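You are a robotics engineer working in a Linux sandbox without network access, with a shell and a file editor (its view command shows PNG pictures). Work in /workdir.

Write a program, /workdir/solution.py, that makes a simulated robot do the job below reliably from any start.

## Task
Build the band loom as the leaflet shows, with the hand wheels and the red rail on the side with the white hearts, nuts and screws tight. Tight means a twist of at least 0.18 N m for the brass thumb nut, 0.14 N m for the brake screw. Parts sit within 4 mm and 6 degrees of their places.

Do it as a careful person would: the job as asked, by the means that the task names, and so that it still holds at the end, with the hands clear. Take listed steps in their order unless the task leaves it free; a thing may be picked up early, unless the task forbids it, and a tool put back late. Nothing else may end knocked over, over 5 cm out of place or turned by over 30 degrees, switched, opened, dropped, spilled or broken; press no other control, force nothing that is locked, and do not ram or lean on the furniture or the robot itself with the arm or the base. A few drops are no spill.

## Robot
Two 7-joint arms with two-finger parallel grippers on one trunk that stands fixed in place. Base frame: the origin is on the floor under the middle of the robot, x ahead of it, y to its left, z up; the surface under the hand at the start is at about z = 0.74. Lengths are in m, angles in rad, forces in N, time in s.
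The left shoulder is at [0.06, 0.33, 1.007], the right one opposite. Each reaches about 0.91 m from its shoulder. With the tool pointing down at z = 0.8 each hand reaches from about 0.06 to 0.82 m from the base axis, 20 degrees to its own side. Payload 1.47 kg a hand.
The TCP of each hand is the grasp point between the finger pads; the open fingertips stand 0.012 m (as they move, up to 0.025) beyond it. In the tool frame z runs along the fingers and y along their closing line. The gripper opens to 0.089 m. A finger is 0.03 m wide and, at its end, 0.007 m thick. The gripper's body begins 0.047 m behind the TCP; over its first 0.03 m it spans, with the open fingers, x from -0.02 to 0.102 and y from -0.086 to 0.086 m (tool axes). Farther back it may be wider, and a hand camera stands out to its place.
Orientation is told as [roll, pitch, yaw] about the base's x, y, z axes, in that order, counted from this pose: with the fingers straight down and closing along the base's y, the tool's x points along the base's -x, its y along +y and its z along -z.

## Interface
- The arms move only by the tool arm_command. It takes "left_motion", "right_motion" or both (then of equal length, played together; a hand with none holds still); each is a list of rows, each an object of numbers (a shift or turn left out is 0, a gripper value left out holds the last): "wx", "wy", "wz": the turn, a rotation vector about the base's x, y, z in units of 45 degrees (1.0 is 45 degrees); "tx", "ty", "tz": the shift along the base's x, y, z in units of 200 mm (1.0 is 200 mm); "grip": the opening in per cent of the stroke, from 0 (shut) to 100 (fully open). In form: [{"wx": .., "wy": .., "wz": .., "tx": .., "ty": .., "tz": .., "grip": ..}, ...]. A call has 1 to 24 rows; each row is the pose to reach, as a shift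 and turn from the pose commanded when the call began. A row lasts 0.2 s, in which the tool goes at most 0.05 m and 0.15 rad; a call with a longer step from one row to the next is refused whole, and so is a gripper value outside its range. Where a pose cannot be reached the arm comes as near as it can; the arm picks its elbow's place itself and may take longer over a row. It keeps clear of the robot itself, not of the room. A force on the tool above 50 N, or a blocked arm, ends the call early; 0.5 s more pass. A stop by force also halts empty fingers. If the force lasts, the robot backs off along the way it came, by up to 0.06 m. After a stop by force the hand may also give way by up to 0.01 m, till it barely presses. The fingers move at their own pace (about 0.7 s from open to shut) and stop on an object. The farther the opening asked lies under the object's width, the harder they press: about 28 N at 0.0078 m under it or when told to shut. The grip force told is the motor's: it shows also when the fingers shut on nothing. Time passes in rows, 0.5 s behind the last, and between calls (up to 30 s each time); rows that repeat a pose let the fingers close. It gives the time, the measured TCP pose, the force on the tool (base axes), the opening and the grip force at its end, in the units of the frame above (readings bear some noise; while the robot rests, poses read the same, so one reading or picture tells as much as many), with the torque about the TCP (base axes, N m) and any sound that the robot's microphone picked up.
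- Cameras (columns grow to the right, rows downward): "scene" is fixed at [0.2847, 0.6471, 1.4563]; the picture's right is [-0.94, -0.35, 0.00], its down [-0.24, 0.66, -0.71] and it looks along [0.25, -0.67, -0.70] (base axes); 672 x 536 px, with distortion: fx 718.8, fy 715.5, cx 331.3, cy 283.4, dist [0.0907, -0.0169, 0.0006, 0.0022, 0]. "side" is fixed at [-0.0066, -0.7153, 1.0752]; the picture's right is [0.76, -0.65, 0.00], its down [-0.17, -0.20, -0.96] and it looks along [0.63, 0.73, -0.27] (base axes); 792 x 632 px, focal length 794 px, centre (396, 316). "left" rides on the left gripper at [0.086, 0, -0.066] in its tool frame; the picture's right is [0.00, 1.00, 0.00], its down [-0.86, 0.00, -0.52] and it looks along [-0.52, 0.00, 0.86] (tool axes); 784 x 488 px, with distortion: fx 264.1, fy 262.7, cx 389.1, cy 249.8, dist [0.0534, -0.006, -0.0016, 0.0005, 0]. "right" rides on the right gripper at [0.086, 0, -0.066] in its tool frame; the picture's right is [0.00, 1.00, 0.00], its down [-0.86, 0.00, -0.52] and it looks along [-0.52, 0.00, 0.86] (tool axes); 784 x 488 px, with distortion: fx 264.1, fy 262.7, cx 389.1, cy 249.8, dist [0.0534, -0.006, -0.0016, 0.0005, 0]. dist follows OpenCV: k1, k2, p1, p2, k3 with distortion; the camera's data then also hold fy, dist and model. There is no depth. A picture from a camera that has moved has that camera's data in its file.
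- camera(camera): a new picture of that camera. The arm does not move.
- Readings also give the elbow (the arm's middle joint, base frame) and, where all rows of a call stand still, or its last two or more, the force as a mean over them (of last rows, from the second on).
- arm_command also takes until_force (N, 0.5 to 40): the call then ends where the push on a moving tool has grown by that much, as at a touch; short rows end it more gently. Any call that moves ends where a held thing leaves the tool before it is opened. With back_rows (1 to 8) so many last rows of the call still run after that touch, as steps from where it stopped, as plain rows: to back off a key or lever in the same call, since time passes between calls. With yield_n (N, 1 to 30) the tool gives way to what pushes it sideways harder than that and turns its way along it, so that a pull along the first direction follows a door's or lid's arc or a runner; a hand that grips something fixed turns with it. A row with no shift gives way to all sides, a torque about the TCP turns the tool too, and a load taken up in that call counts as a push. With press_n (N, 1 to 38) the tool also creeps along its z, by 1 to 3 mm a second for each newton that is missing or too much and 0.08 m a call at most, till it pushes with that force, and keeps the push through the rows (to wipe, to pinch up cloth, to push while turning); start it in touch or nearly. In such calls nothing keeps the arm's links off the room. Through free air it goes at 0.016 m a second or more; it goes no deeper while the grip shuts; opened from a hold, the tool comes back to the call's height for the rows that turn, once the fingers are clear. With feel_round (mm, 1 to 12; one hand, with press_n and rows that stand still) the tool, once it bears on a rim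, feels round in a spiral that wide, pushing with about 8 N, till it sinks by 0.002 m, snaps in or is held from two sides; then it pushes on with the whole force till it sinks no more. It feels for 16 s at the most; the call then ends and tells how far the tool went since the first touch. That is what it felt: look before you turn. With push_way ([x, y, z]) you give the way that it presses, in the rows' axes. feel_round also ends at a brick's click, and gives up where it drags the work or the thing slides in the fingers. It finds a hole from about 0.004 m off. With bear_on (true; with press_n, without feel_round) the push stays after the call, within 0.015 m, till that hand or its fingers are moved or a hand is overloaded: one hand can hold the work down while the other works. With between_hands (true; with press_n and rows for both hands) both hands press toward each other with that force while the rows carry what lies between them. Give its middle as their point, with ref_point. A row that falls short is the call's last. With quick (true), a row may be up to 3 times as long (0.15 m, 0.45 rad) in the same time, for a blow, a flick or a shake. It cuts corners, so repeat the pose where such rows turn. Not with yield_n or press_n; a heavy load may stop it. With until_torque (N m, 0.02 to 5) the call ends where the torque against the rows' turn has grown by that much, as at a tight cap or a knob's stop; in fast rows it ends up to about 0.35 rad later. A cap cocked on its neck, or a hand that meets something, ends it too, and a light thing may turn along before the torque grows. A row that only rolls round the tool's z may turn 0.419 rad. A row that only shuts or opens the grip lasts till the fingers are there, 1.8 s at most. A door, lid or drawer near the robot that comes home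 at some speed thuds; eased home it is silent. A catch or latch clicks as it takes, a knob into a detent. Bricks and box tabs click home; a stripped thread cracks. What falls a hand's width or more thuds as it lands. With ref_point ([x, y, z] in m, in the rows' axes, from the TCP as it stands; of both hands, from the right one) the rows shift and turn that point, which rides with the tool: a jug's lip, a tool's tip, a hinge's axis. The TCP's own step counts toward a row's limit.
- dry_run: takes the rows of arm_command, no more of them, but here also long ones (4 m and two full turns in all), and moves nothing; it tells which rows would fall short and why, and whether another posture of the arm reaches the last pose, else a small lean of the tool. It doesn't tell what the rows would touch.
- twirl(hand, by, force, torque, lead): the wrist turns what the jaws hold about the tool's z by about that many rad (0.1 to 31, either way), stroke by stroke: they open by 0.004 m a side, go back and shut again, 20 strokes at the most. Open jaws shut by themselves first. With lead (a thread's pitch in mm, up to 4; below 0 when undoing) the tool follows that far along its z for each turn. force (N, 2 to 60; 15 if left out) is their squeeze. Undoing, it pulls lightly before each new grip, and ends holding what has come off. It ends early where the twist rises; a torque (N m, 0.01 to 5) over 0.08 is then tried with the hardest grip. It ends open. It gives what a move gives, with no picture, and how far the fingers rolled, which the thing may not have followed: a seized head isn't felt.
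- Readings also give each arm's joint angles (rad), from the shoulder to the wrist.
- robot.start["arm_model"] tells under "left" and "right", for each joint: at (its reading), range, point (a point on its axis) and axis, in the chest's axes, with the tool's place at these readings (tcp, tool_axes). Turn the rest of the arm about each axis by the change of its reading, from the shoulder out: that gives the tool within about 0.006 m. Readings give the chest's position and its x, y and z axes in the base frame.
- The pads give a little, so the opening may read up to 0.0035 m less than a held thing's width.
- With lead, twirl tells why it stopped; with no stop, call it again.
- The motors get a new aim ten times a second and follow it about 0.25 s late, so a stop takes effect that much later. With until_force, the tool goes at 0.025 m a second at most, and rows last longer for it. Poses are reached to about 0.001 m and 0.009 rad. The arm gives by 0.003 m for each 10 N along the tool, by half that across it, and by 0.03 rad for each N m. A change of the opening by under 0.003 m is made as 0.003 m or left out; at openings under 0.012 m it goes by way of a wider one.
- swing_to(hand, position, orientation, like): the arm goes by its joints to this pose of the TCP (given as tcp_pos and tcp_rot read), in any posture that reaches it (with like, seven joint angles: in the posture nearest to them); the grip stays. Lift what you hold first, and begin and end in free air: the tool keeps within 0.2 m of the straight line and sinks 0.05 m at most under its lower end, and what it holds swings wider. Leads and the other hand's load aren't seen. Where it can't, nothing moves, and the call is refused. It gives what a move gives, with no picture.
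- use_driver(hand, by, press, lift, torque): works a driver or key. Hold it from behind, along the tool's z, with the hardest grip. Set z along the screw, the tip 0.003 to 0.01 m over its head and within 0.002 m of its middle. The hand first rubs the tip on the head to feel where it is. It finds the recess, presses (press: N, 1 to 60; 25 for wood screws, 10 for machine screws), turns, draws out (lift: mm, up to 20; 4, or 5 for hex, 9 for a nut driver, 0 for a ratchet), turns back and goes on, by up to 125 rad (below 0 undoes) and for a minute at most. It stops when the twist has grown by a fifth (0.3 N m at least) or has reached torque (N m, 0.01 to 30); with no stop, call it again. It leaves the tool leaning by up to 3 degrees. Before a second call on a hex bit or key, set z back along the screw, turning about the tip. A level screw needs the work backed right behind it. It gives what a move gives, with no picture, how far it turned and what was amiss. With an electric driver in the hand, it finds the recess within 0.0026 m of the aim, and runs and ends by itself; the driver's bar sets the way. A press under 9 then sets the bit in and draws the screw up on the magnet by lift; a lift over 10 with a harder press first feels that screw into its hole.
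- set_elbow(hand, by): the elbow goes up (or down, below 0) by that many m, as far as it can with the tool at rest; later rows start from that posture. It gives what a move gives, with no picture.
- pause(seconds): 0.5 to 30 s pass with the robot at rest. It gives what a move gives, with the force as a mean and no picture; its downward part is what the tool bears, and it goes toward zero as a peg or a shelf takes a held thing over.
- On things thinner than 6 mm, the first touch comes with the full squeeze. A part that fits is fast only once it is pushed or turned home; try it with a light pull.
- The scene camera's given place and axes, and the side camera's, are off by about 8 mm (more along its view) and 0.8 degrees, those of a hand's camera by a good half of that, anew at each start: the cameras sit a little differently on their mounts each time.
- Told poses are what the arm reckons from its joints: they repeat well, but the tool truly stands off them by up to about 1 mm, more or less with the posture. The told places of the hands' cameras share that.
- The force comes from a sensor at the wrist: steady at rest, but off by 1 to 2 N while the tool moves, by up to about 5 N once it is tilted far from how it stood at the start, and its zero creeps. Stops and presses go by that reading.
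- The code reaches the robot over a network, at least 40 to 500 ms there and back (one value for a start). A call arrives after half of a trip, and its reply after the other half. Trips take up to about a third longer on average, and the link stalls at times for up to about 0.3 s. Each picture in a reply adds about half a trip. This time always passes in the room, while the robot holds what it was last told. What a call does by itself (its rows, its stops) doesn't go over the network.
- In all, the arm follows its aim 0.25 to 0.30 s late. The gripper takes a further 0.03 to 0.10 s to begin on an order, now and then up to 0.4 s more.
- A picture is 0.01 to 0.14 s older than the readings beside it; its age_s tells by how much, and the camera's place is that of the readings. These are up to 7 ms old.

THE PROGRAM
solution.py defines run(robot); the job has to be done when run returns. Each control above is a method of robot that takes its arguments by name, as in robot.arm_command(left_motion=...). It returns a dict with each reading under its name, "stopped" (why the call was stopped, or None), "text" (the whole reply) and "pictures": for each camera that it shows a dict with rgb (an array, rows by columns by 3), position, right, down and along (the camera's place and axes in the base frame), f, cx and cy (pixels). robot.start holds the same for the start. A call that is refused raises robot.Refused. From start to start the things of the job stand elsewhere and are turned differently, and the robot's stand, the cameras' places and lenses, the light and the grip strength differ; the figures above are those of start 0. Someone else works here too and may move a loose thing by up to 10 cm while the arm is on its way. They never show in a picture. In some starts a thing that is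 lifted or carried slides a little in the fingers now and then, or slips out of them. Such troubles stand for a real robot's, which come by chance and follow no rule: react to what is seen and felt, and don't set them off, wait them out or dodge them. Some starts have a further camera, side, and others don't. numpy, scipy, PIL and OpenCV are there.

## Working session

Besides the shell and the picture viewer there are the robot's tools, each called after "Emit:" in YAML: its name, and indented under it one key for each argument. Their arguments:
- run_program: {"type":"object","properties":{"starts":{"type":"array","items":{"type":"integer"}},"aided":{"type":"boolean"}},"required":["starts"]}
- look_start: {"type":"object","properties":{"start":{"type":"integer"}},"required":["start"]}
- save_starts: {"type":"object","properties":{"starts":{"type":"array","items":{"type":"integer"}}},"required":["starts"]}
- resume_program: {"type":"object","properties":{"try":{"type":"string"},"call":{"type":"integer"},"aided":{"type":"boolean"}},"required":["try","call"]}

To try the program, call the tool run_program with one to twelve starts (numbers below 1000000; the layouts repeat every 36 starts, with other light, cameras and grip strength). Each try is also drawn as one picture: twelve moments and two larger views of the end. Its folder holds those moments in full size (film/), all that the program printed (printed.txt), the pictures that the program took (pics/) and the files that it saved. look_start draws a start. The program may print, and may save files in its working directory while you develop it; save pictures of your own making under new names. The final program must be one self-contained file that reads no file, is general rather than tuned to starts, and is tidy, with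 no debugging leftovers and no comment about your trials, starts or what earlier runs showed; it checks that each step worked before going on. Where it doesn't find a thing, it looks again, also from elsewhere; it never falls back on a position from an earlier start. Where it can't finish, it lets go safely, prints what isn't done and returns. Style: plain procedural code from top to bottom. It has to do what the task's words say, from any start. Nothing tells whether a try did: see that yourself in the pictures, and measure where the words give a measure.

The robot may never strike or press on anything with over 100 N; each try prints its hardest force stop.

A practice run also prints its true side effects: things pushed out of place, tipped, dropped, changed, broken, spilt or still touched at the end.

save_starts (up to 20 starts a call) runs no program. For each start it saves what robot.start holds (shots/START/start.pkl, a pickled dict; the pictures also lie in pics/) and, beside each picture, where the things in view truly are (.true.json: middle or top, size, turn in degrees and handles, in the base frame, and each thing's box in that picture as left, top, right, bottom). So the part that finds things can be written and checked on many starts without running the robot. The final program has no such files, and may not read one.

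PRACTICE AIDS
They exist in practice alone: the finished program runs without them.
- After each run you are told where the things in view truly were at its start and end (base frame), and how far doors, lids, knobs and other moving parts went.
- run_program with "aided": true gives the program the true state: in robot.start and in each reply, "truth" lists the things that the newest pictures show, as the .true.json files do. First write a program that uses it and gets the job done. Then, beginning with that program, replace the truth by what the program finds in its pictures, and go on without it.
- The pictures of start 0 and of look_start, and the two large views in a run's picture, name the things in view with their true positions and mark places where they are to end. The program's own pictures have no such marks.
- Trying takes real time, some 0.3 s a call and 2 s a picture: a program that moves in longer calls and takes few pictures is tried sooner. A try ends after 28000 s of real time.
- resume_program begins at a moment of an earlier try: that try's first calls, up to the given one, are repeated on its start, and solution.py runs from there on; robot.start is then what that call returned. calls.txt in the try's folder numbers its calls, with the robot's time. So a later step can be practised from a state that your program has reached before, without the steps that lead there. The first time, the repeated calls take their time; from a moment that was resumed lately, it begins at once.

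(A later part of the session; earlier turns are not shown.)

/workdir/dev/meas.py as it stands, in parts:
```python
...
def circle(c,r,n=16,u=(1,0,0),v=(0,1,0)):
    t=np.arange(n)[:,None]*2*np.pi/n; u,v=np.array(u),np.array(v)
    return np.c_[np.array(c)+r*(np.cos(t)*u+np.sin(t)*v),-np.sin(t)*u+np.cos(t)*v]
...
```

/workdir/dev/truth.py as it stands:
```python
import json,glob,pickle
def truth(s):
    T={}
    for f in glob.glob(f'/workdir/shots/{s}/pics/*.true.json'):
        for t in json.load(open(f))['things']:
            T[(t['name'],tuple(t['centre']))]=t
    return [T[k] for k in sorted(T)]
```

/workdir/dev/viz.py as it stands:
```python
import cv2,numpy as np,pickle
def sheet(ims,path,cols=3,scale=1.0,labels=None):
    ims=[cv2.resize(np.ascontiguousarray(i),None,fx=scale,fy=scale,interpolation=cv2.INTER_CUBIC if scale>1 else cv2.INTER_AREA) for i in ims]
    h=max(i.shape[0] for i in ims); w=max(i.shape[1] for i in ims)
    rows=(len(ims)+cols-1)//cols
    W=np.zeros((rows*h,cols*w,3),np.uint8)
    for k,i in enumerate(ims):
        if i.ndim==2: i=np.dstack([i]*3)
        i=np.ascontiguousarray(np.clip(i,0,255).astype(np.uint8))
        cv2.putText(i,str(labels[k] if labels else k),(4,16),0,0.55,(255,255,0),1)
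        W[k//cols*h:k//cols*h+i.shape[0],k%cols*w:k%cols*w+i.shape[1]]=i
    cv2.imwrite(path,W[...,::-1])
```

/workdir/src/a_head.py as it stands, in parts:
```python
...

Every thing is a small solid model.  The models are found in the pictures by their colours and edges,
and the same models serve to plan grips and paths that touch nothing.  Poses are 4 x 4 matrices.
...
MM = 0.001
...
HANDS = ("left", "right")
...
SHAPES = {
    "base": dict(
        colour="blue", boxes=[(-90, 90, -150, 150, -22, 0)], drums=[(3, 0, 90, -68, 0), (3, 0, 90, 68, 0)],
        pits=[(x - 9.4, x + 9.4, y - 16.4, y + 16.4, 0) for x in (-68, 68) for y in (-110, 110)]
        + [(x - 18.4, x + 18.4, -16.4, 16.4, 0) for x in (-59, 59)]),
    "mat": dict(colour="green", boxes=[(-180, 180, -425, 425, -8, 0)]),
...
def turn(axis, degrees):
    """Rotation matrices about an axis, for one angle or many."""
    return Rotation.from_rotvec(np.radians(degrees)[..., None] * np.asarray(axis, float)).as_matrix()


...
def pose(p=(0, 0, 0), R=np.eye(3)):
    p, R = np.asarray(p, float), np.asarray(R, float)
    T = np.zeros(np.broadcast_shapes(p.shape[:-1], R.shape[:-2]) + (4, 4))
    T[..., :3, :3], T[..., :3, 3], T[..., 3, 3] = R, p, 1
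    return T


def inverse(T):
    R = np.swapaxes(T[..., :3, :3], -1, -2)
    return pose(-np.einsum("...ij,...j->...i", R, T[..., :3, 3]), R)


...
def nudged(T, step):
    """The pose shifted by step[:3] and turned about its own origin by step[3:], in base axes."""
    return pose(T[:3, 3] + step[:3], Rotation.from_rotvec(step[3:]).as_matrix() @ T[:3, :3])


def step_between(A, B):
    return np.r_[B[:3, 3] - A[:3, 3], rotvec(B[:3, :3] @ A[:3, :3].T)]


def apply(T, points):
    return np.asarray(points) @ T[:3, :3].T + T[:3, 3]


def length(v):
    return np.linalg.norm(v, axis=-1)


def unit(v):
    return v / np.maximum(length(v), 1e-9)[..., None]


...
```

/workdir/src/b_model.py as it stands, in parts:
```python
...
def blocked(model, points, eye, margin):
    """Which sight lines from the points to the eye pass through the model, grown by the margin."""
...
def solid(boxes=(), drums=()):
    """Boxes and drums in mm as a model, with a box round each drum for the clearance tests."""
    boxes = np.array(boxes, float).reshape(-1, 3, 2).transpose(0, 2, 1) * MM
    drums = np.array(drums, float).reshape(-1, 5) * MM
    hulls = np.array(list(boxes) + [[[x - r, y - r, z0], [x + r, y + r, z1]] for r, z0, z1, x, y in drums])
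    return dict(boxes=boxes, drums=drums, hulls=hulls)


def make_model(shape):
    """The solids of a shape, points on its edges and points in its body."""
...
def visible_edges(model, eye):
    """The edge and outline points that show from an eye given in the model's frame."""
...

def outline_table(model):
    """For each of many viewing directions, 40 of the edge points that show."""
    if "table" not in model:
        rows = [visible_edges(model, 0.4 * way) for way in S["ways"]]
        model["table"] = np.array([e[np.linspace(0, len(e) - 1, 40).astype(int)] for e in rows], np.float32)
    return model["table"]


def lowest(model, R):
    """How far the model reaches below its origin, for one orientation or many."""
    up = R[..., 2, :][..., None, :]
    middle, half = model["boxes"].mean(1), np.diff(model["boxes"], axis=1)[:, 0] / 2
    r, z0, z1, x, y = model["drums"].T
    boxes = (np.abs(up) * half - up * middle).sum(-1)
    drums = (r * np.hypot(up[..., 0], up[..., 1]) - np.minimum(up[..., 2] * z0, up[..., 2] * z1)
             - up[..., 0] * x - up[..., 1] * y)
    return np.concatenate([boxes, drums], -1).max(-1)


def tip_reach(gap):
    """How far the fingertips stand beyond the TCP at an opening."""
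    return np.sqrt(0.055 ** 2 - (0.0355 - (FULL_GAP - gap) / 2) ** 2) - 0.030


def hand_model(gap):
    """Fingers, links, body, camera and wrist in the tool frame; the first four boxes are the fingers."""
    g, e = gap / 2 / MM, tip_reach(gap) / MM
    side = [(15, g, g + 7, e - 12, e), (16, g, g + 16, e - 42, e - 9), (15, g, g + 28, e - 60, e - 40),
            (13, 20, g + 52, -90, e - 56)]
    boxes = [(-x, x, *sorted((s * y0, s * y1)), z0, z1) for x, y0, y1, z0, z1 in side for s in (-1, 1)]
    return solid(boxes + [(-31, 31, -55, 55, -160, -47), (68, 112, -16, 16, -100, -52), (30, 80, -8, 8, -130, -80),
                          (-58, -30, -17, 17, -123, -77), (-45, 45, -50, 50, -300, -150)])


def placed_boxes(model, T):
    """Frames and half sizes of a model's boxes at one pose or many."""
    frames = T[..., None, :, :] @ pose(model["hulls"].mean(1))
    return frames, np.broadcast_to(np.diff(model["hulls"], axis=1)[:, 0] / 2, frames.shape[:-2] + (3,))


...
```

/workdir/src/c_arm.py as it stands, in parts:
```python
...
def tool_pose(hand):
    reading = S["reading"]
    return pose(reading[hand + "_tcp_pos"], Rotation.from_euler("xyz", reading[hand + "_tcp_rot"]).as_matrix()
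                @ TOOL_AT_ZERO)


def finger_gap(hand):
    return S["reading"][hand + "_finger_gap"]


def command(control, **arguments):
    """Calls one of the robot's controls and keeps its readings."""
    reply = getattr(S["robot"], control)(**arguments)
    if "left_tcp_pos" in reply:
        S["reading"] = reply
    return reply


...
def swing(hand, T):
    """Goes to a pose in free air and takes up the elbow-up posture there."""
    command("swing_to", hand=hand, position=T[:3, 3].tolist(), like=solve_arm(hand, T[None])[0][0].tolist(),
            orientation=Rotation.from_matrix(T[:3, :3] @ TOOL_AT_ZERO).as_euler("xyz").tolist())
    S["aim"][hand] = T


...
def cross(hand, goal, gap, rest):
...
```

View /workdir/start0/pics/000_scene.png

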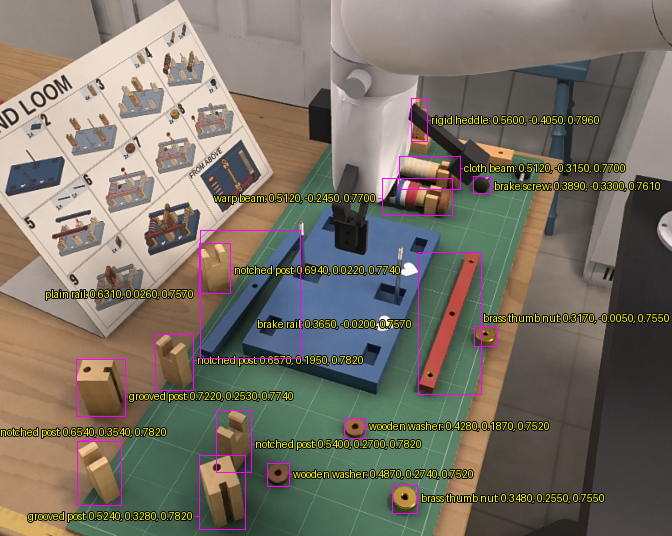

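```bash
cd /workdir; ls pics runs/004_start0 runs/004_start0/pics runs/005_start0/pics | head -120; python3 -c "
import sys; sys.path.insert(0,'dev')
from truth import truth
for t in truth(0): print(t)
"
```

```text
pics:
a.png
b.png
leaf_scene.png
leaf_side.png
m0.png
m1.png
m2.png
m3.png
m4.png
m5.png

runs/004_start0:
calls.txt
film
film.png
pics
printed.txt
shots.pkl
solution.py

runs/004_start0/pics:
000_left.json
000_left.png
000_right.json
000_right.png
000_scene.json
000_scene.png
000_side.json
000_side.png
004_right.json
004_right.png
006_right.json
006_right.png
009_right.json
009_right.png
011_right.json
011_right.png
014_right.json
014_right.png
016_right.json
016_right.png
019_right.json
019_right.png
021_right.json
021_right.png
024_right.json
024_right.png
026_right.json
026_right.png
029_right.json
029_right.png

runs/005_start0/pics:
000_left.json
000_left.png
000_right.json
000_right.png
000_scene.json
000_scene.png
000_side.json
000_side.png
005_right.json
005_right.png
007_right.json
007_right.png
010_right.json
010_right.png
013_right.json
013_right.png
015_right.json
015_right.png
018_right.json
018_right.png
020_right.json
020_right.png
023_right.json
023_right.png
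025_right.json
025_right.png
028_right.json
028_right.png
030_right.json
030_right.png
033_right.json
033_right.png
035_right.json
035_right.png
038_right.json
038_right.png
040_right.json
040_right.png
043_right.json
043_right.png
045_right.json
045_right.png
048_right.json
048_right.png
050_right.json
050_right.png
053_right.json
053_right.png
055_right.json
055_right.png
058_right.json
058_right.png
060_right.json
060_right.png
062_right.json
062_right.png
065_right.json
065_right.png
067_right.json
067_right.png
070_right.json
070_right.png
{'name': 'brake rail', 'centre': [0.365, -0.02, 0.757], 'size': [0.256, 0.018, 0.018], 'yaw': -90.0, 'tilt': 0, 'foot_top_z': [0.748, 0.766], 'box': [126, 75, 396, 105]}
{'name': 'brake screw', 'centre': [0.389, -0.33, 0.761], 'size': [0.026, 0.026, 0.032], 'yaw': -70.0, 'tilt': 90, 'foot_top_z': [0.748, 0.774], 'box': [-36, 99, -9, 128]}
{'name': 'brass thumb nut', 'centre': [0.317, -0.005, 0.755], 'size': [0.027, 0.025, 0.014], 'yaw': -24.0, 'tilt': 0, 'foot_top_z': [0.748, 0.762], 'box': [255, 7, 290, 49]}
{'name': 'brass thumb nut', 'centre': [0.348, 0.255, 0.755], 'size': [0.027, 0.025, 0.014], 'yaw': 123.0, 'tilt': 0, 'foot_top_z': [0.748, 0.762], 'box': [532, 51, 567, 87]}
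{'name': 'cloth beam', 'centre': [0.512, -0.315, 0.77], 'size': [0.039, 0.039, 0.173], 'yaw': -90.0, 'tilt': 90, 'foot_top_z': [0.75, 0.79], 'box': [-35, 148, 96, 276]}
{'name': 'grooved post', 'centre': [0.524, 0.328, 0.782], 'size': [0.032, 0.036, 0.068], 'yaw': -136.0, 'tilt': 0, 'foot_top_z': [0.748, 0.816], 'box': [541, 212, 615, 272]}
{'name': 'grooved post', 'centre': [0.722, 0.253, 0.774], 'size': [0.032, 0.036, 0.068], 'yaw': -70.0, 'tilt': 0, 'foot_top_z': [0.74, 0.808], 'box': [465, 318, 493, 370]}
{'name': 'notched post', 'centre': [0.54, 0.27, 0.782], 'size': [0.032, 0.018, 0.068], 'yaw': -97.0, 'tilt': 0, 'foot_top_z': [0.748, 0.816], 'box': [498, 233, 551, 275]}
{'name': 'notched post', 'centre': [0.654, 0.354, 0.782], 'size': [0.032, 0.018, 0.068], 'yaw': 150.0, 'tilt': 0, 'foot_top_z': [0.748, 0.816], 'box': [537, 293, 589, 344]}
{'name': 'notched post', 'centre': [0.657, 0.195, 0.782], 'size': [0.032, 0.018, 0.068], 'yaw': 167.0, 'tilt': 0, 'foot_top_z': [0.748, 0.816], 'box': [439, 294, 466, 343]}
{'name': 'notched post', 'centre': [0.694, 0.022, 0.774], 'size': [0.032, 0.018, 0.068], 'yaw': 49.0, 'tilt': 0, 'foot_top_z': [0.74, 0.808], 'box': [325, 308, 354, 355]}
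{'name': 'plain rail', 'centre': [0.631, 0.026, 0.757], 'size': [0.256, 0.018, 0.018], 'yaw': -94.0, 'tilt': 0, 'foot_top_z': [0.748, 0.766], 'box': [253, 283, 424, 306]}
{'name': 'rigid heddle', 'centre': [0.56, -0.405, 0.796], 'size': [0.012, 0.096, 0.09], 'yaw': -90.0, 'tilt': 0, 'foot_top_z': [0.751, 0.841], 'box': [-33, 223, 28, 317]}
{'name': 'warp beam', 'centre': [0.512, -0.245, 0.77], 'size': [0.039, 0.039, 0.173], 'yaw': -90.0, 'tilt': 90, 'foot_top_z': [0.75, 0.79], 'box': [34, 150, 150, 285]}
{'name': 'wooden washer', 'centre': [0.428, 0.187, 0.752], 'size': [0.024, 0.023, 0.008], 'yaw': 14.0, 'tilt': 0, 'foot_top_z': [0.748, 0.756], 'box': [452, 145, 475, 168]}
{'name': 'wooden washer', 'centre': [0.487, 0.274, 0.752], 'size': [0.024, 0.023, 0.008], 'yaw': 171.0, 'tilt': 0, 'foot_top_z': [0.748, 0.756], 'box': [514, 194, 537, 214]}
```

View /workdir/pics/leaf_side.png

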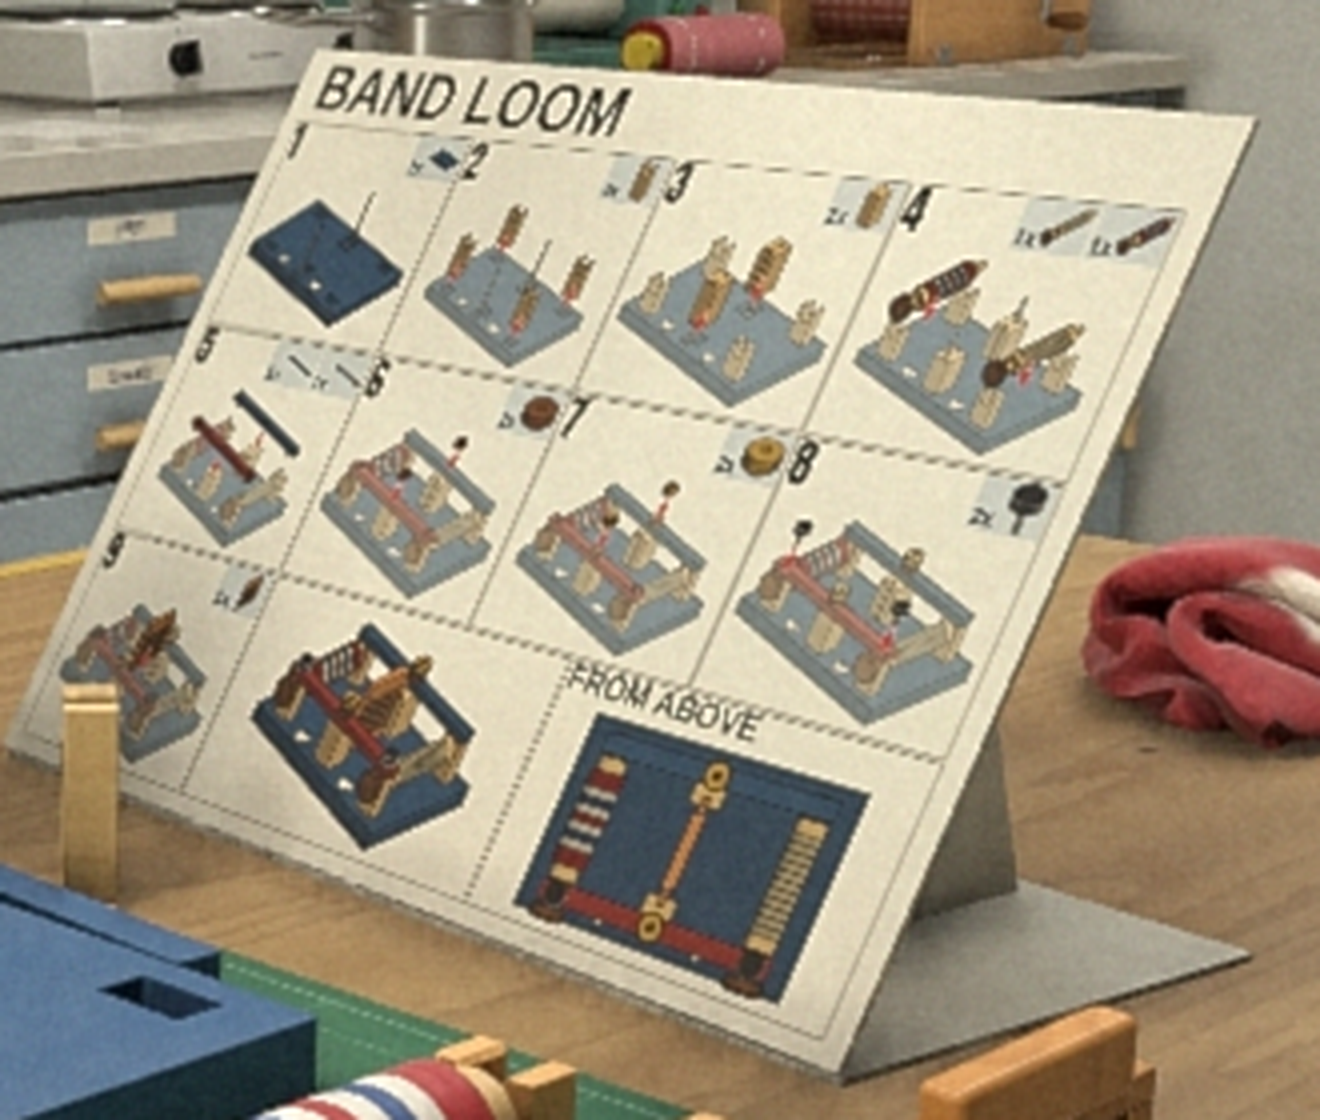

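```bash
cd /workdir; python3 -c "
import sys; sys.path.insert(0,'dev')
from viz import *
sh=pickle.load(open('runs/005_start0/shots.pkl','rb'))
print(len(sh))
sheet([s['rgb'] for s in sh[:12]],'pics/a.png',3,0.75)
sheet([s['rgb'] for s in sh[12:]],'pics/b.png',4,0.6)
"
```

```text
27
```

View /workdir/pics/a.png

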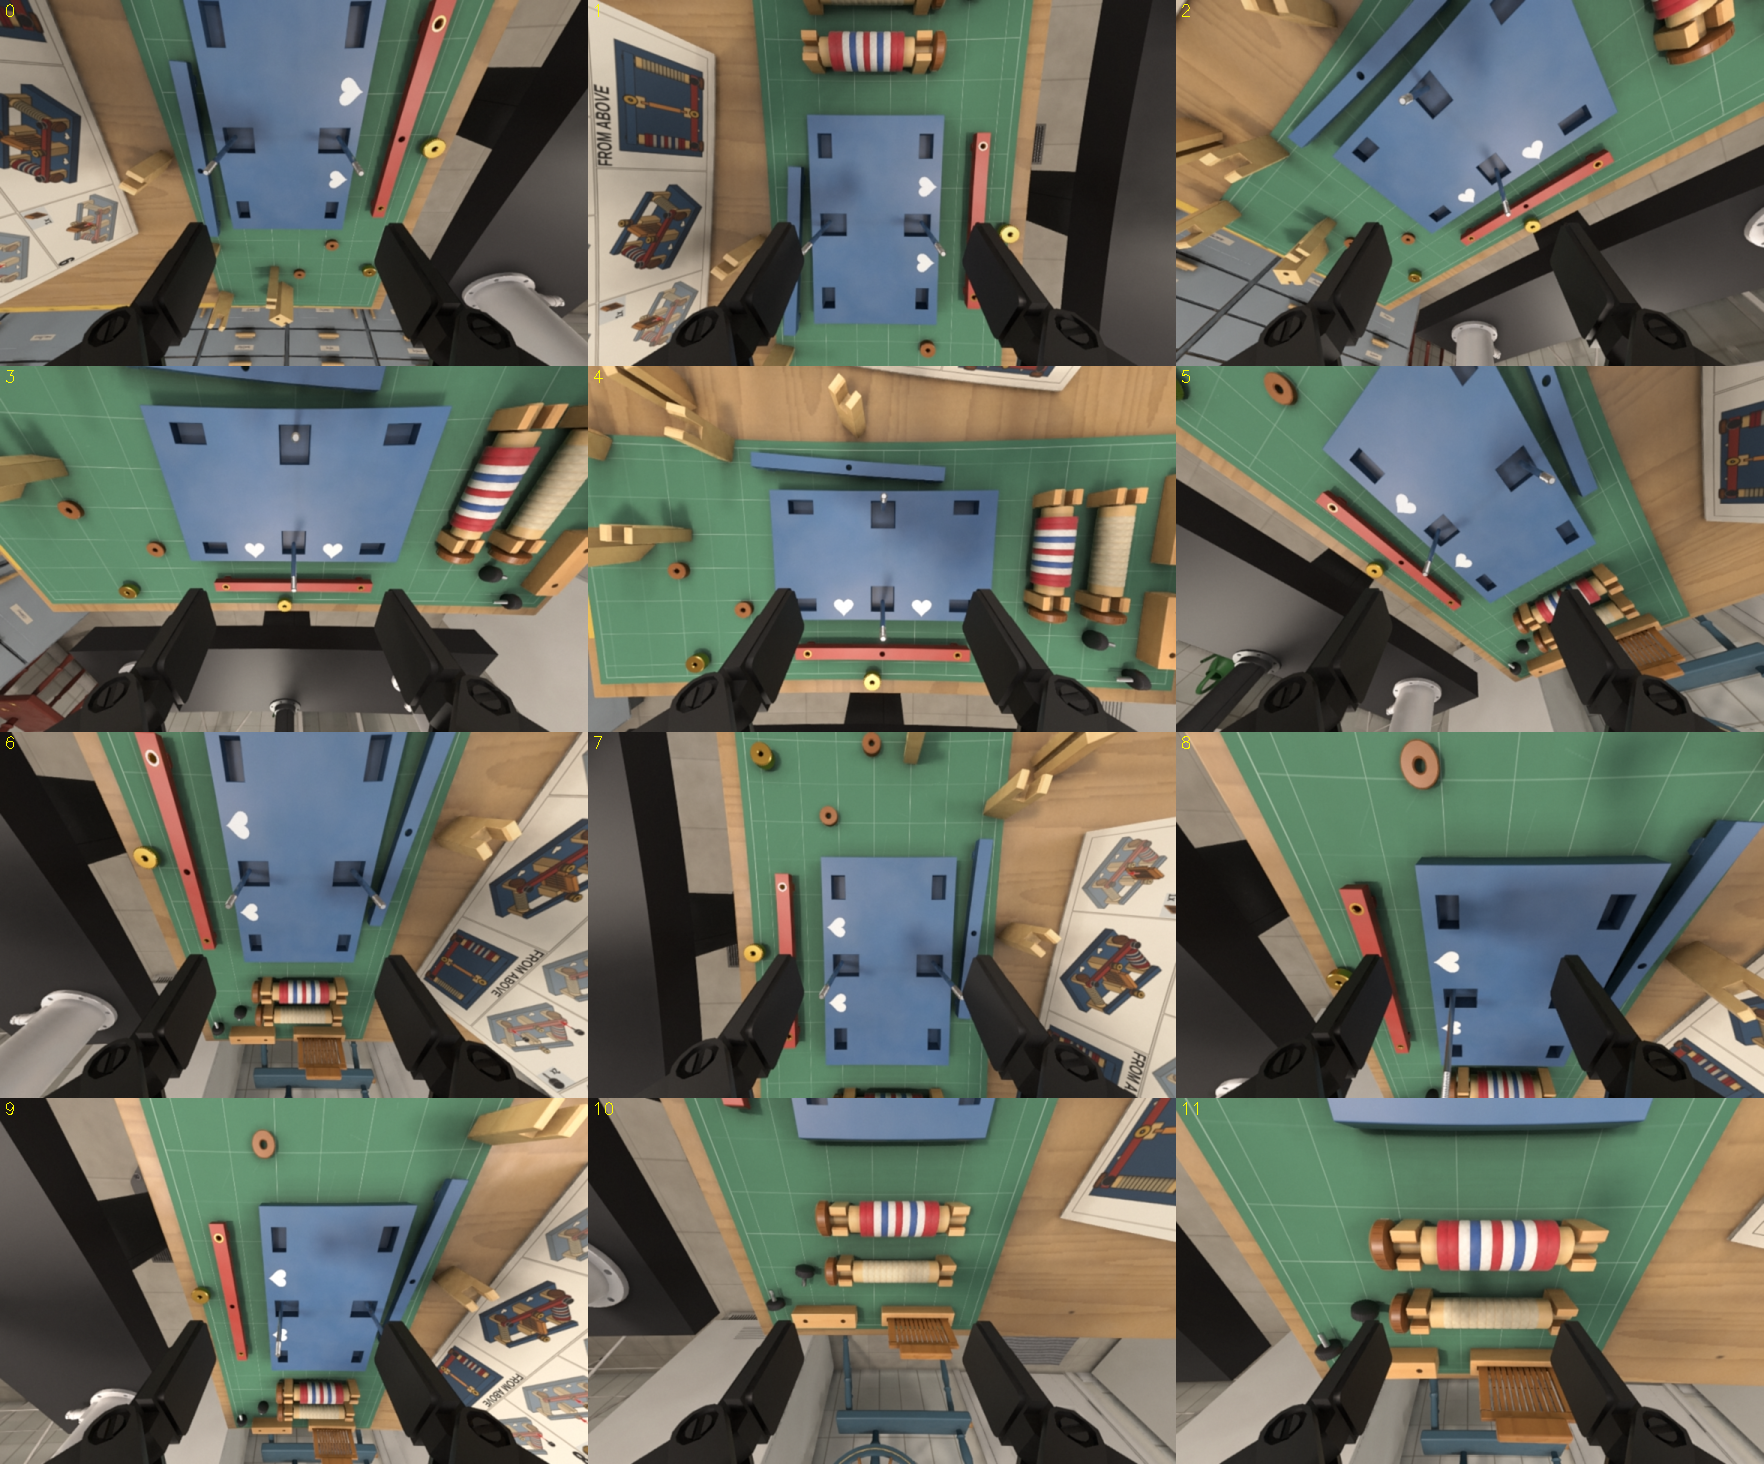

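View /workdir/pics/b.png

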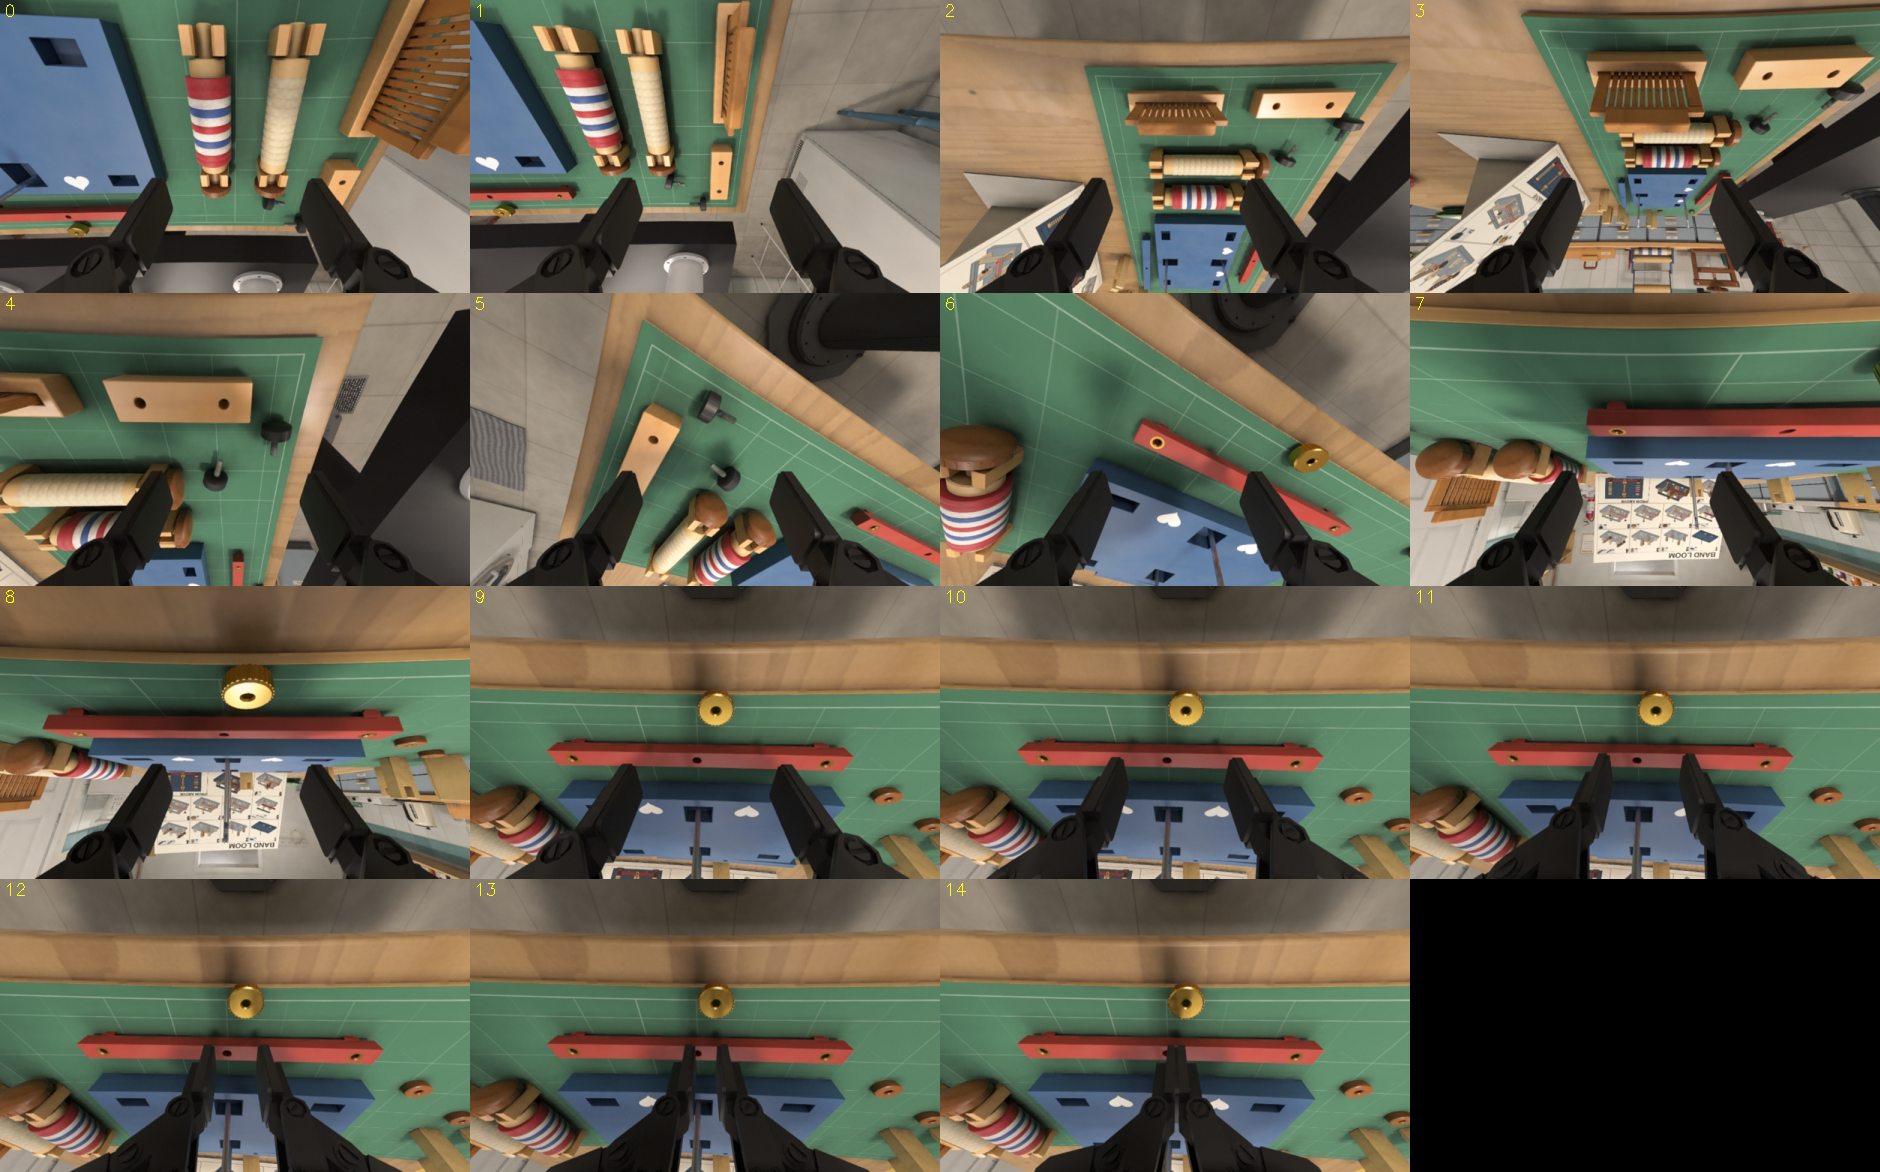

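```bash
cd /workdir; python3 - <<'E'
import re
p='src/b_model.py'; s=open(p).read()
old=s[s.index('def outline_table'):s.index('def lowest')]
new='''def outline_table(model):
    """For 12 x 24 viewing directions, 36 of the edge points that show."""
    if "table" not in model:
        ways = [turn(Z, 15 * j - 172.5) @ turn(Y, 15 * i + 7.5) @ Z for i in range(12) for j in range(24)]
        rows = [visible_edges(model, (0.3 + model["size"]) * way) for way in ways]
        model["table"] = np.array([e[np.linspace(0, len(e) - 1, 36).astype(int)] for e in rows], np.float32)
    return model["table"]


'''
s=s.replace(old,new); open(p,'w').write(s)
p='src/a_head.py'; s=open(p).read()
s=s.replace('''    return Rotation.from_rotvec(np.radians(degrees)[..., None] * np.asarray(axis, float)).as_matrix()''','''    return Rotation.from_rotvec(np.multiply.outer(np.radians(degrees), axis)).as_matrix()''')
s=s.replace('''S = {}
''','''# Hue in degrees, saturation and brightness as shares of the most, each from and to.
COLOURS = {
    "blue": (190, 245, 0.2, 1, 0.08, 1), "green": (95, 180, 0.12, 1, 0.08, 1), "red": (-25, 16, 0.3, 1, 0.12, 1),
    "wood": (18, 62, 0.15, 0.85, 0.15, 1), "orange": (14, 45, 0.35, 1, 0.12, 1), "brown": (0, 38, 0.25, 0.9, 0.12, 1),
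    "brass": (30, 85, 0.18, 1, 0.12, 1), "cream": (15, 75, 0.03, 0.75, 0.2, 1), "black": (0, 360, 0, 0.6, 0, 0.4),
    "white": (0, 360, 0, 0.3, 0.4, 1), "striped": (180, 430, 0, 1, 0.15, 1),
}

S = {}
''')
open(p,'w').write(s)
E
cat > src/d_see.py <<'E'


# ---------------------------------------------------------------- pictures

def make_view(picture, hand, tool, gap):
    """A picture freed of its distortion, with its edges and the part of it that the fingers leave free."""
    f, cx, cy = picture["f"], picture["cx"], picture["cy"]
    height, width = picture["rgb"].shape[:2]
    lens, ideal = (np.array([[f, 0, cx], [0, fy, cy], [0, 0, 1]]) for fy in (picture.get("fy", f), f))
    u, v = cv2.initUndistortRectifyMap(lens, np.array(picture.get("dist", np.zeros(5)), float), None, ideal,
                                       (width, height), cv2.CV_32FC1)
    rgb = cv2.GaussianBlur(cv2.remap(picture["rgb"].astype(np.float32), u, v, cv2.INTER_CUBIC), (0, 0), 0.6)
    axes = Rotation.from_matrix(np.array([picture["right"], picture["down"], picture["along"]]).T).as_matrix()
    view = dict(hand=hand, tool=tool, gap=gap, told=pose(picture["position"], axes), f=f, centre=np.array([cx, cy]),
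                rgb=rgb, framed=(u > 3) & (u < width - 4) & (v > 3) & (v < height - 4))
    fingers = np.zeros((height, width), np.uint8)
    for box in finger_model(gap)["boxes"]:
        corners = project(view, apply(tool, list(itertools.product(*box.T))))[0]
        cv2.fillConvexPoly(fingers, cv2.convexHull(corners.astype(np.int32)), 1)
    view["free"] = view["framed"] & (cv2.dilate(fingers, np.ones((9, 9))) == 0)
    dx, dy = (cv2.Sobel(rgb, cv2.CV_32F, *order) for order in ((1, 0), (0, 1)))
    heading = np.arctan2((2 * dx * dy).sum(2), (dx * dx - dy * dy).sum(2)) / 2 + np.pi / 2
    edges = cv2.Canny(dx.astype(np.int16), dy.astype(np.int16), 22, 40, L2gradient=True) > 0
    view["edges"] = np.where(edges & view["free"], (heading * 16 / np.pi).astype(int) % 16, -9).astype(np.int8)
    return view


def take_view(hand):
    picture = command("camera", camera=hand)["pictures"][hand]
    return make_view(picture, hand, tool_pose(hand), finger_gap(hand))


def camera(view):
    return view["told"] @ S["mount"][view["hand"]]


def project(view, points):
    """Pixels of points, and the points in the camera's frame."""
    local = apply(inverse(camera(view)), points)
    return local[..., :2] / np.maximum(local[..., 2:], 1e-3) * view["f"] + view["centre"], local


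def at_pixels(image, uv):
    """The picture's values at pixels; those outside it read as its border."""
    height, width = image.shape[:2]
    return image[np.clip(uv[..., 1] + 0.5, 0, height - 1).astype(int), np.clip(uv[..., 0] + 0.5, 0, width - 1).astype(int)]


def colour_mask(view, colour):
    if colour not in view:
        hue, saturation, brightness = cv2.split(cv2.cvtColor(np.clip(view["rgb"], 0, 255) / 255, cv2.COLOR_RGB2HSV))
        h0, h1, s0, s1, b0, b1 = COLOURS[colour]
        view[colour] = (((hue - h0) % 360 <= h1 - h0) & (saturation >= s0) & (saturation <= s1)
                        & (brightness >= b0) & (brightness <= b1))
    return view[colour]


def edge_distances(view, colour):
    """For 8 headings, the distance of each pixel to an edge that runs that way beside the colour."""
    edges = np.where(cv2.dilate(colour_mask(view, colour).astype(np.uint8), np.ones((5, 5))) > 0, view["edges"], -9)
    return np.array([cv2.distanceTransform(((edges < 0) | ((edges - 2 * k + 1) % 16 > 3)).astype(np.uint8),
                                           cv2.DIST_L2, 3) for k in range(8)])


def outline_match(model, poses, view, distances, slack):
    """For many poses: the share of the outline that is in the picture, and the share that lies near edges."""
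    T = (inverse(camera(view)) @ poses).astype(np.float32)
    way = -unit(np.einsum("nij,ni->nj", T[:, :3, :3], T[:, :3, 3]))
    row = np.minimum(np.arccos(np.clip(way[:, 2], -1, 1)) * 12 / np.pi, 11).astype(int)
    column = (np.arctan2(way[:, 1], way[:, 0]) * 12 / np.pi + 12).astype(int) % 24
    turned = outline_table(model)[row * 24 + column].reshape(len(T), -1, 3) @ np.swapaxes(T[:, :3, :3], 1, 2)
    points, tangents = turned[:, 0::2] + T[:, None, :3, 3], turned[:, 1::2]
    depth = np.maximum(points[..., 2], 1e-3)
    x, y = points[..., 0] / depth, points[..., 1] / depth
    heading = np.arctan2(tangents[..., 1] - y * tangents[..., 2], tangents[..., 0] - x * tangents[..., 2])
    height, width = view["free"].shape
    u = np.clip(x * view["f"] + np.float32(view["centre"][0] + 0.5), 0, width - 1).astype(np.int32)
    v = np.clip(y * view["f"] + np.float32(view["centre"][1] + 0.5), 0, height - 1).astype(np.int32)
    shown = view["free"][v, u]
    near = 1 - distances[(heading * (8 / np.pi) + 8).astype(np.int32) % 8, v, u] / (1.5 + slack * view["f"] / depth)
    return shown.mean(1), (shown * np.maximum(near, 0)).mean(1)


def unhidden(view, points, others):
    """Which points none of the other things hides."""
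    eye, seen = camera(view)[:3, 3], np.ones(len(points), bool)
    sight = unit(points - eye)
    for other in others:
        model, back = S["models"][other["kind"]], inverse(other["pose"])
        close = np.flatnonzero(length(np.cross(sight, other["pose"][:3, 3] - eye)) < 0.6 * model["size"])
        if len(close) and other["kind"] != "mat":
            seen[close] &= ~blocked(model, apply(back, points[close]), apply(back, eye), -0.4 * MM)
    return seen


def shown_edges(model, T, view, others):
    """The model's edge points that a view shows, in the model's frame."""
    eye = camera(view)[:3, 3]
    edges = visible_edges(model, apply(inverse(T), eye))
    points, back = apply(T, edges[:, :3]), inverse(view["tool"])
    keep = at_pixels(view["framed"], project(view, points)[0])
    keep &= ~blocked(finger_model(view["gap"]), apply(back, points), apply(back, eye), 1 * MM)
    return edges[keep][unhidden(view, points[keep], others)]


def edge_misses(edges, T, view, radius):
    """How far across, in pixels, the nearest picture edge is from each model edge point, and how that changes."""
    points = apply(T, edges[:, :3])
    uv, local = project(view, points)
    along = unit(project(view, points + 0.2 * MM * edges[:, 3:] @ T[:3, :3].T)[0] - uv)
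    across = along[:, ::-1] * [-1, 1]
    offsets = np.arange(-np.ceil(radius) - 1, np.ceil(radius) + 1.1, 0.5)
    grid = (uv[:, None, None] + across[:, None, None] * offsets[:, None]
            + along[:, None, None] * np.array([-1, 1])[:, None, None]).astype(np.float32).reshape(len(uv), -1, 2)
    strips = cv2.remap(view["rgb"], grid, None, cv2.INTER_CUBIC).reshape(len(uv), 2, -1, 3)
    profile = strips.mean(1)
    slope = length(profile[:, 2:] - profile[:, :-2])
    before, peak, after = slope[:, :-2], slope[:, 1:-1], slope[:, 2:]
    straight = length(strips[:, 0, 2:-2] - strips[:, 1, 2:-2]) < peak + 3
    offsets = offsets[2:-2] + 0.25 * (before - after) / np.minimum(before - 2 * peak + after, -1e-6)
    merit = np.where((peak >= before) & (peak > after) & (peak > 4) & straight & (np.abs(offsets) < radius),
                     peak / (peak + 8) * np.exp(-(offsets / radius) ** 2), 0)
    best = np.arange(len(uv)), merit.argmax(1)
    pull = np.c_[across, -(across * local[:, :2]).sum(1) / local[:, 2]] * view["f"] / local[:, 2:]
    miss = np.where(merit[best] > 0, offsets[best], 0)
    weight = np.where(merit[best] > 0, peak[best] / (peak[best] + 8) / (1 + (3 * miss / radius) ** 2), 0)
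    outward = pull @ camera(view)[:3, :3].T
    return dict(miss=miss, weight=weight, by_thing=np.c_[outward, np.cross(points - T[:3, 3], outward)],
                by_camera=-np.c_[pull, np.cross(local, pull)])


def fit_pose(kind, T, views, others=(), radii=(4, 3, 2, 1.5, 1.5), spread=(0.02, 0.02, 0.02, 0.5, 0.5, 0.5), axes=np.eye(3)):
    """Moves a model onto the edges in the views; spread tells how far it may shift and turn along the axes."""
    model, start = S["models"][kind], T
    both = np.kron(np.eye(2), axes)
    prior = both @ np.diag(1 / np.square(spread)) @ both.T
    for k, radius in enumerate(radii):
        if k % 2 == 0:
            shown = [(view, shown_edges(model, T, view, others)) for view in views]
        H, g = prior.copy(), prior @ step_between(T, start)
        for view, edges in shown:
            if len(edges) > 5:
                e = edge_misses(edges, T, view, radius)
                H += e["by_thing"].T * e["weight"] @ e["by_thing"]
                g += e["by_thing"].T * e["weight"] @ e["miss"]
        T = nudged(T, np.linalg.solve(H, g))
    return T


def agreement(kind, T, views, others=()):
    """How well the views bear out a thing at a pose, from 0 to 1, and how many whole views of it they hold."""
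    model, total, count = S["models"][kind], 0, 0
    for view in views:
        edges = shown_edges(model, T, view, others)
        if len(edges) > 5:
            e = edge_misses(edges, T, view, 2.5)
            share = len(edges) / len(visible_edges(model, apply(inverse(T), camera(view)[:3, 3])))
            body = apply(T, model["body"])
            uv = project(view, body)[0][unhidden(view, body, others)]
            coloured = at_pixels(colour_mask(view, model["colour"]), uv)[at_pixels(view["free"], uv)]
            total += share * np.mean((e["weight"] > 0) * np.exp(-(e["miss"] / 1.2) ** 2)) * min(
                (coloured.sum() + 1) / (0.7 * len(coloured) + 1), 1)
            count += share
    return total / max(count, 1e-9), count
E
python3 - <<'E'
p='/workdir/src/b_model.py'; s=open(p).read()
old=s[s.index('def hand_model'):s.index('def placed_boxes')]
new='''def finger_boxes(gap):
    """The fingers (four boxes) and their links in the tool frame, in mm."""
    g, e = gap / 2 / MM, tip_reach(gap) / MM
    side = [(15, g, g + 7, e - 12, e), (16, g, g + 16, e - 42, e - 9), (15, g, g + 28, e - 60, e - 40),
            (13, 20, g + 52, -90, e - 56)]
    return [(-x, x, *sorted((s * y0, s * y1)), z0, z1) for x, y0, y1, z0, z1 in side for s in (-1, 1)]


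def finger_model(gap):
    return solid(finger_boxes(gap))


def hand_model(gap):
    """Fingers, body, camera and wrist in the tool frame."""
    return solid(finger_boxes(gap) + [(-31, 31, -55, 55, -160, -47), (68, 112, -16, 16, -100, -52),
                                      (30, 80, -8, 8, -130, -80), (-58, -30, -17, 17, -123, -77),
                                      (-45, 45, -50, 50, -300, -150)])


'''
s=s.replace(old,new); open(p,'w').write(s)
E
cat > dev/lib.py <<'E'
"""dev: load the src modules into one namespace"""
import glob,sys,pickle,time,numpy as np,cv2
sys.path.insert(0,'/workdir/dev')
for _f in sorted(glob.glob('/workdir/src/*.py')):
    exec(compile(open(_f).read(),_f,'exec'),globals())
from viz import sheet
np.set_printoptions(precision=4,suppress=True,linewidth=170)
def offline(start=0):
    st=pickle.load(open(f'/workdir/shots/{start}/start.pkl','rb'))
    S.update(reading=st,arms=st['arm_model'],chest=np.array(st['chest position']),things=[],held={h:None for h in HANDS},mount={h:np.eye(4) for h in HANDS})
    if 'models' not in S: S['models']={k:make_model(v) for k,v in SHAPES.items()}
    S['aim']={h:tool_pose(h) for h in HANDS}
    return st
def old_views(path,he=None):
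    out=[]
    for p in pickle.load(open(path,'rb')):
        h=p['cam']
        if h not in HANDS: continue
        S['reading']=p['reading']
        if he is not None:
            e=np.load(he); S['mount'][h]=pose(e[3:],Rotation.from_rotvec(e[:3]).as_matrix().T)
        out.append(make_view(p,h,tool_pose(h),finger_gap(h)))
    return out
def overlay(view,things,sc=1,crop=None,others=(),size=None,pad=15):
    im=np.clip(view['rgb'],0,255).astype(np.uint8); lo=np.zeros(2,int)
    H,W=im.shape[:2]
    if crop is not None:
        m=S['models'][crop['kind']]; uv=project(view,apply(crop['pose'],m['edges'][:,:3]))[0]
        lo=np.clip(uv.min(0)-pad,0,[W-10,H-10]).astype(int); hi=np.clip(uv.max(0)+pad,lo+10,[W,H]).astype(int)
        im=im[lo[1]:hi[1],lo[0]:hi[0]]
        if size: sc=size/max(im.shape[:2])
    im=np.ascontiguousarray(cv2.resize(im,None,fx=sc,fy=sc,interpolation=cv2.INTER_CUBIC))
    for t in things:
        if t['pose'] is None: continue
        e=shown_edges(S['models'][t['kind']],t['pose'],view,[o for o in others if o is not t and o['pose'] is not None])
        if not len(e): continue
        for q in (project(view,apply(t['pose'],e[:,:3]))[0]-lo+0.5)*sc-0.5:
            cv2.circle(im,(int(round(q[0])),int(round(q[1]))),1 if sc>1.5 else 0,(255,0,255),-1)
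    return im
def desc(T):
    return f"{(T[:3,3]*1000).round(1).tolist()} yaw {np.degrees(np.arctan2(T[1,0],T[0,0])):.1f} tilt {np.degrees(np.arccos(np.clip(T[2,2],-1,1))):.1f}"
E
cat > dev/t1.py <<'E'
from lib import *
offline()
t=time.time(); V=old_views('/workdir/runs/005_start0/shots.pkl','/workdir/dev/he0r.npy'); print(time.time()-t)
ims=[]
for i in (1,4,21,23,24,26):
    v=V[i]; im=np.clip(v['rgb'],0,255).astype(np.uint8); im[~v['free']]//=2; im[~v['free'],0]+=100; im[v['edges']>=0]=(255,255,255); ims.append(im)
sheet(ims,'/workdir/pics/a.png',2)
T=pose((0.512,-0.022,0.77)); t=time.time()
T=fit_pose('base',T,V[:10]); print(desc(T),time.time()-t, agreement('base',T,V[:10]))
E
cd dev; python3 t1.py
```

```text
0.7475390434265137
[509.4, -20.4, 770.1] yaw -0.1 tilt 0.1 0.06688547134399414 (np.float64(0.8499894474987146), 9.10484365593975)
```

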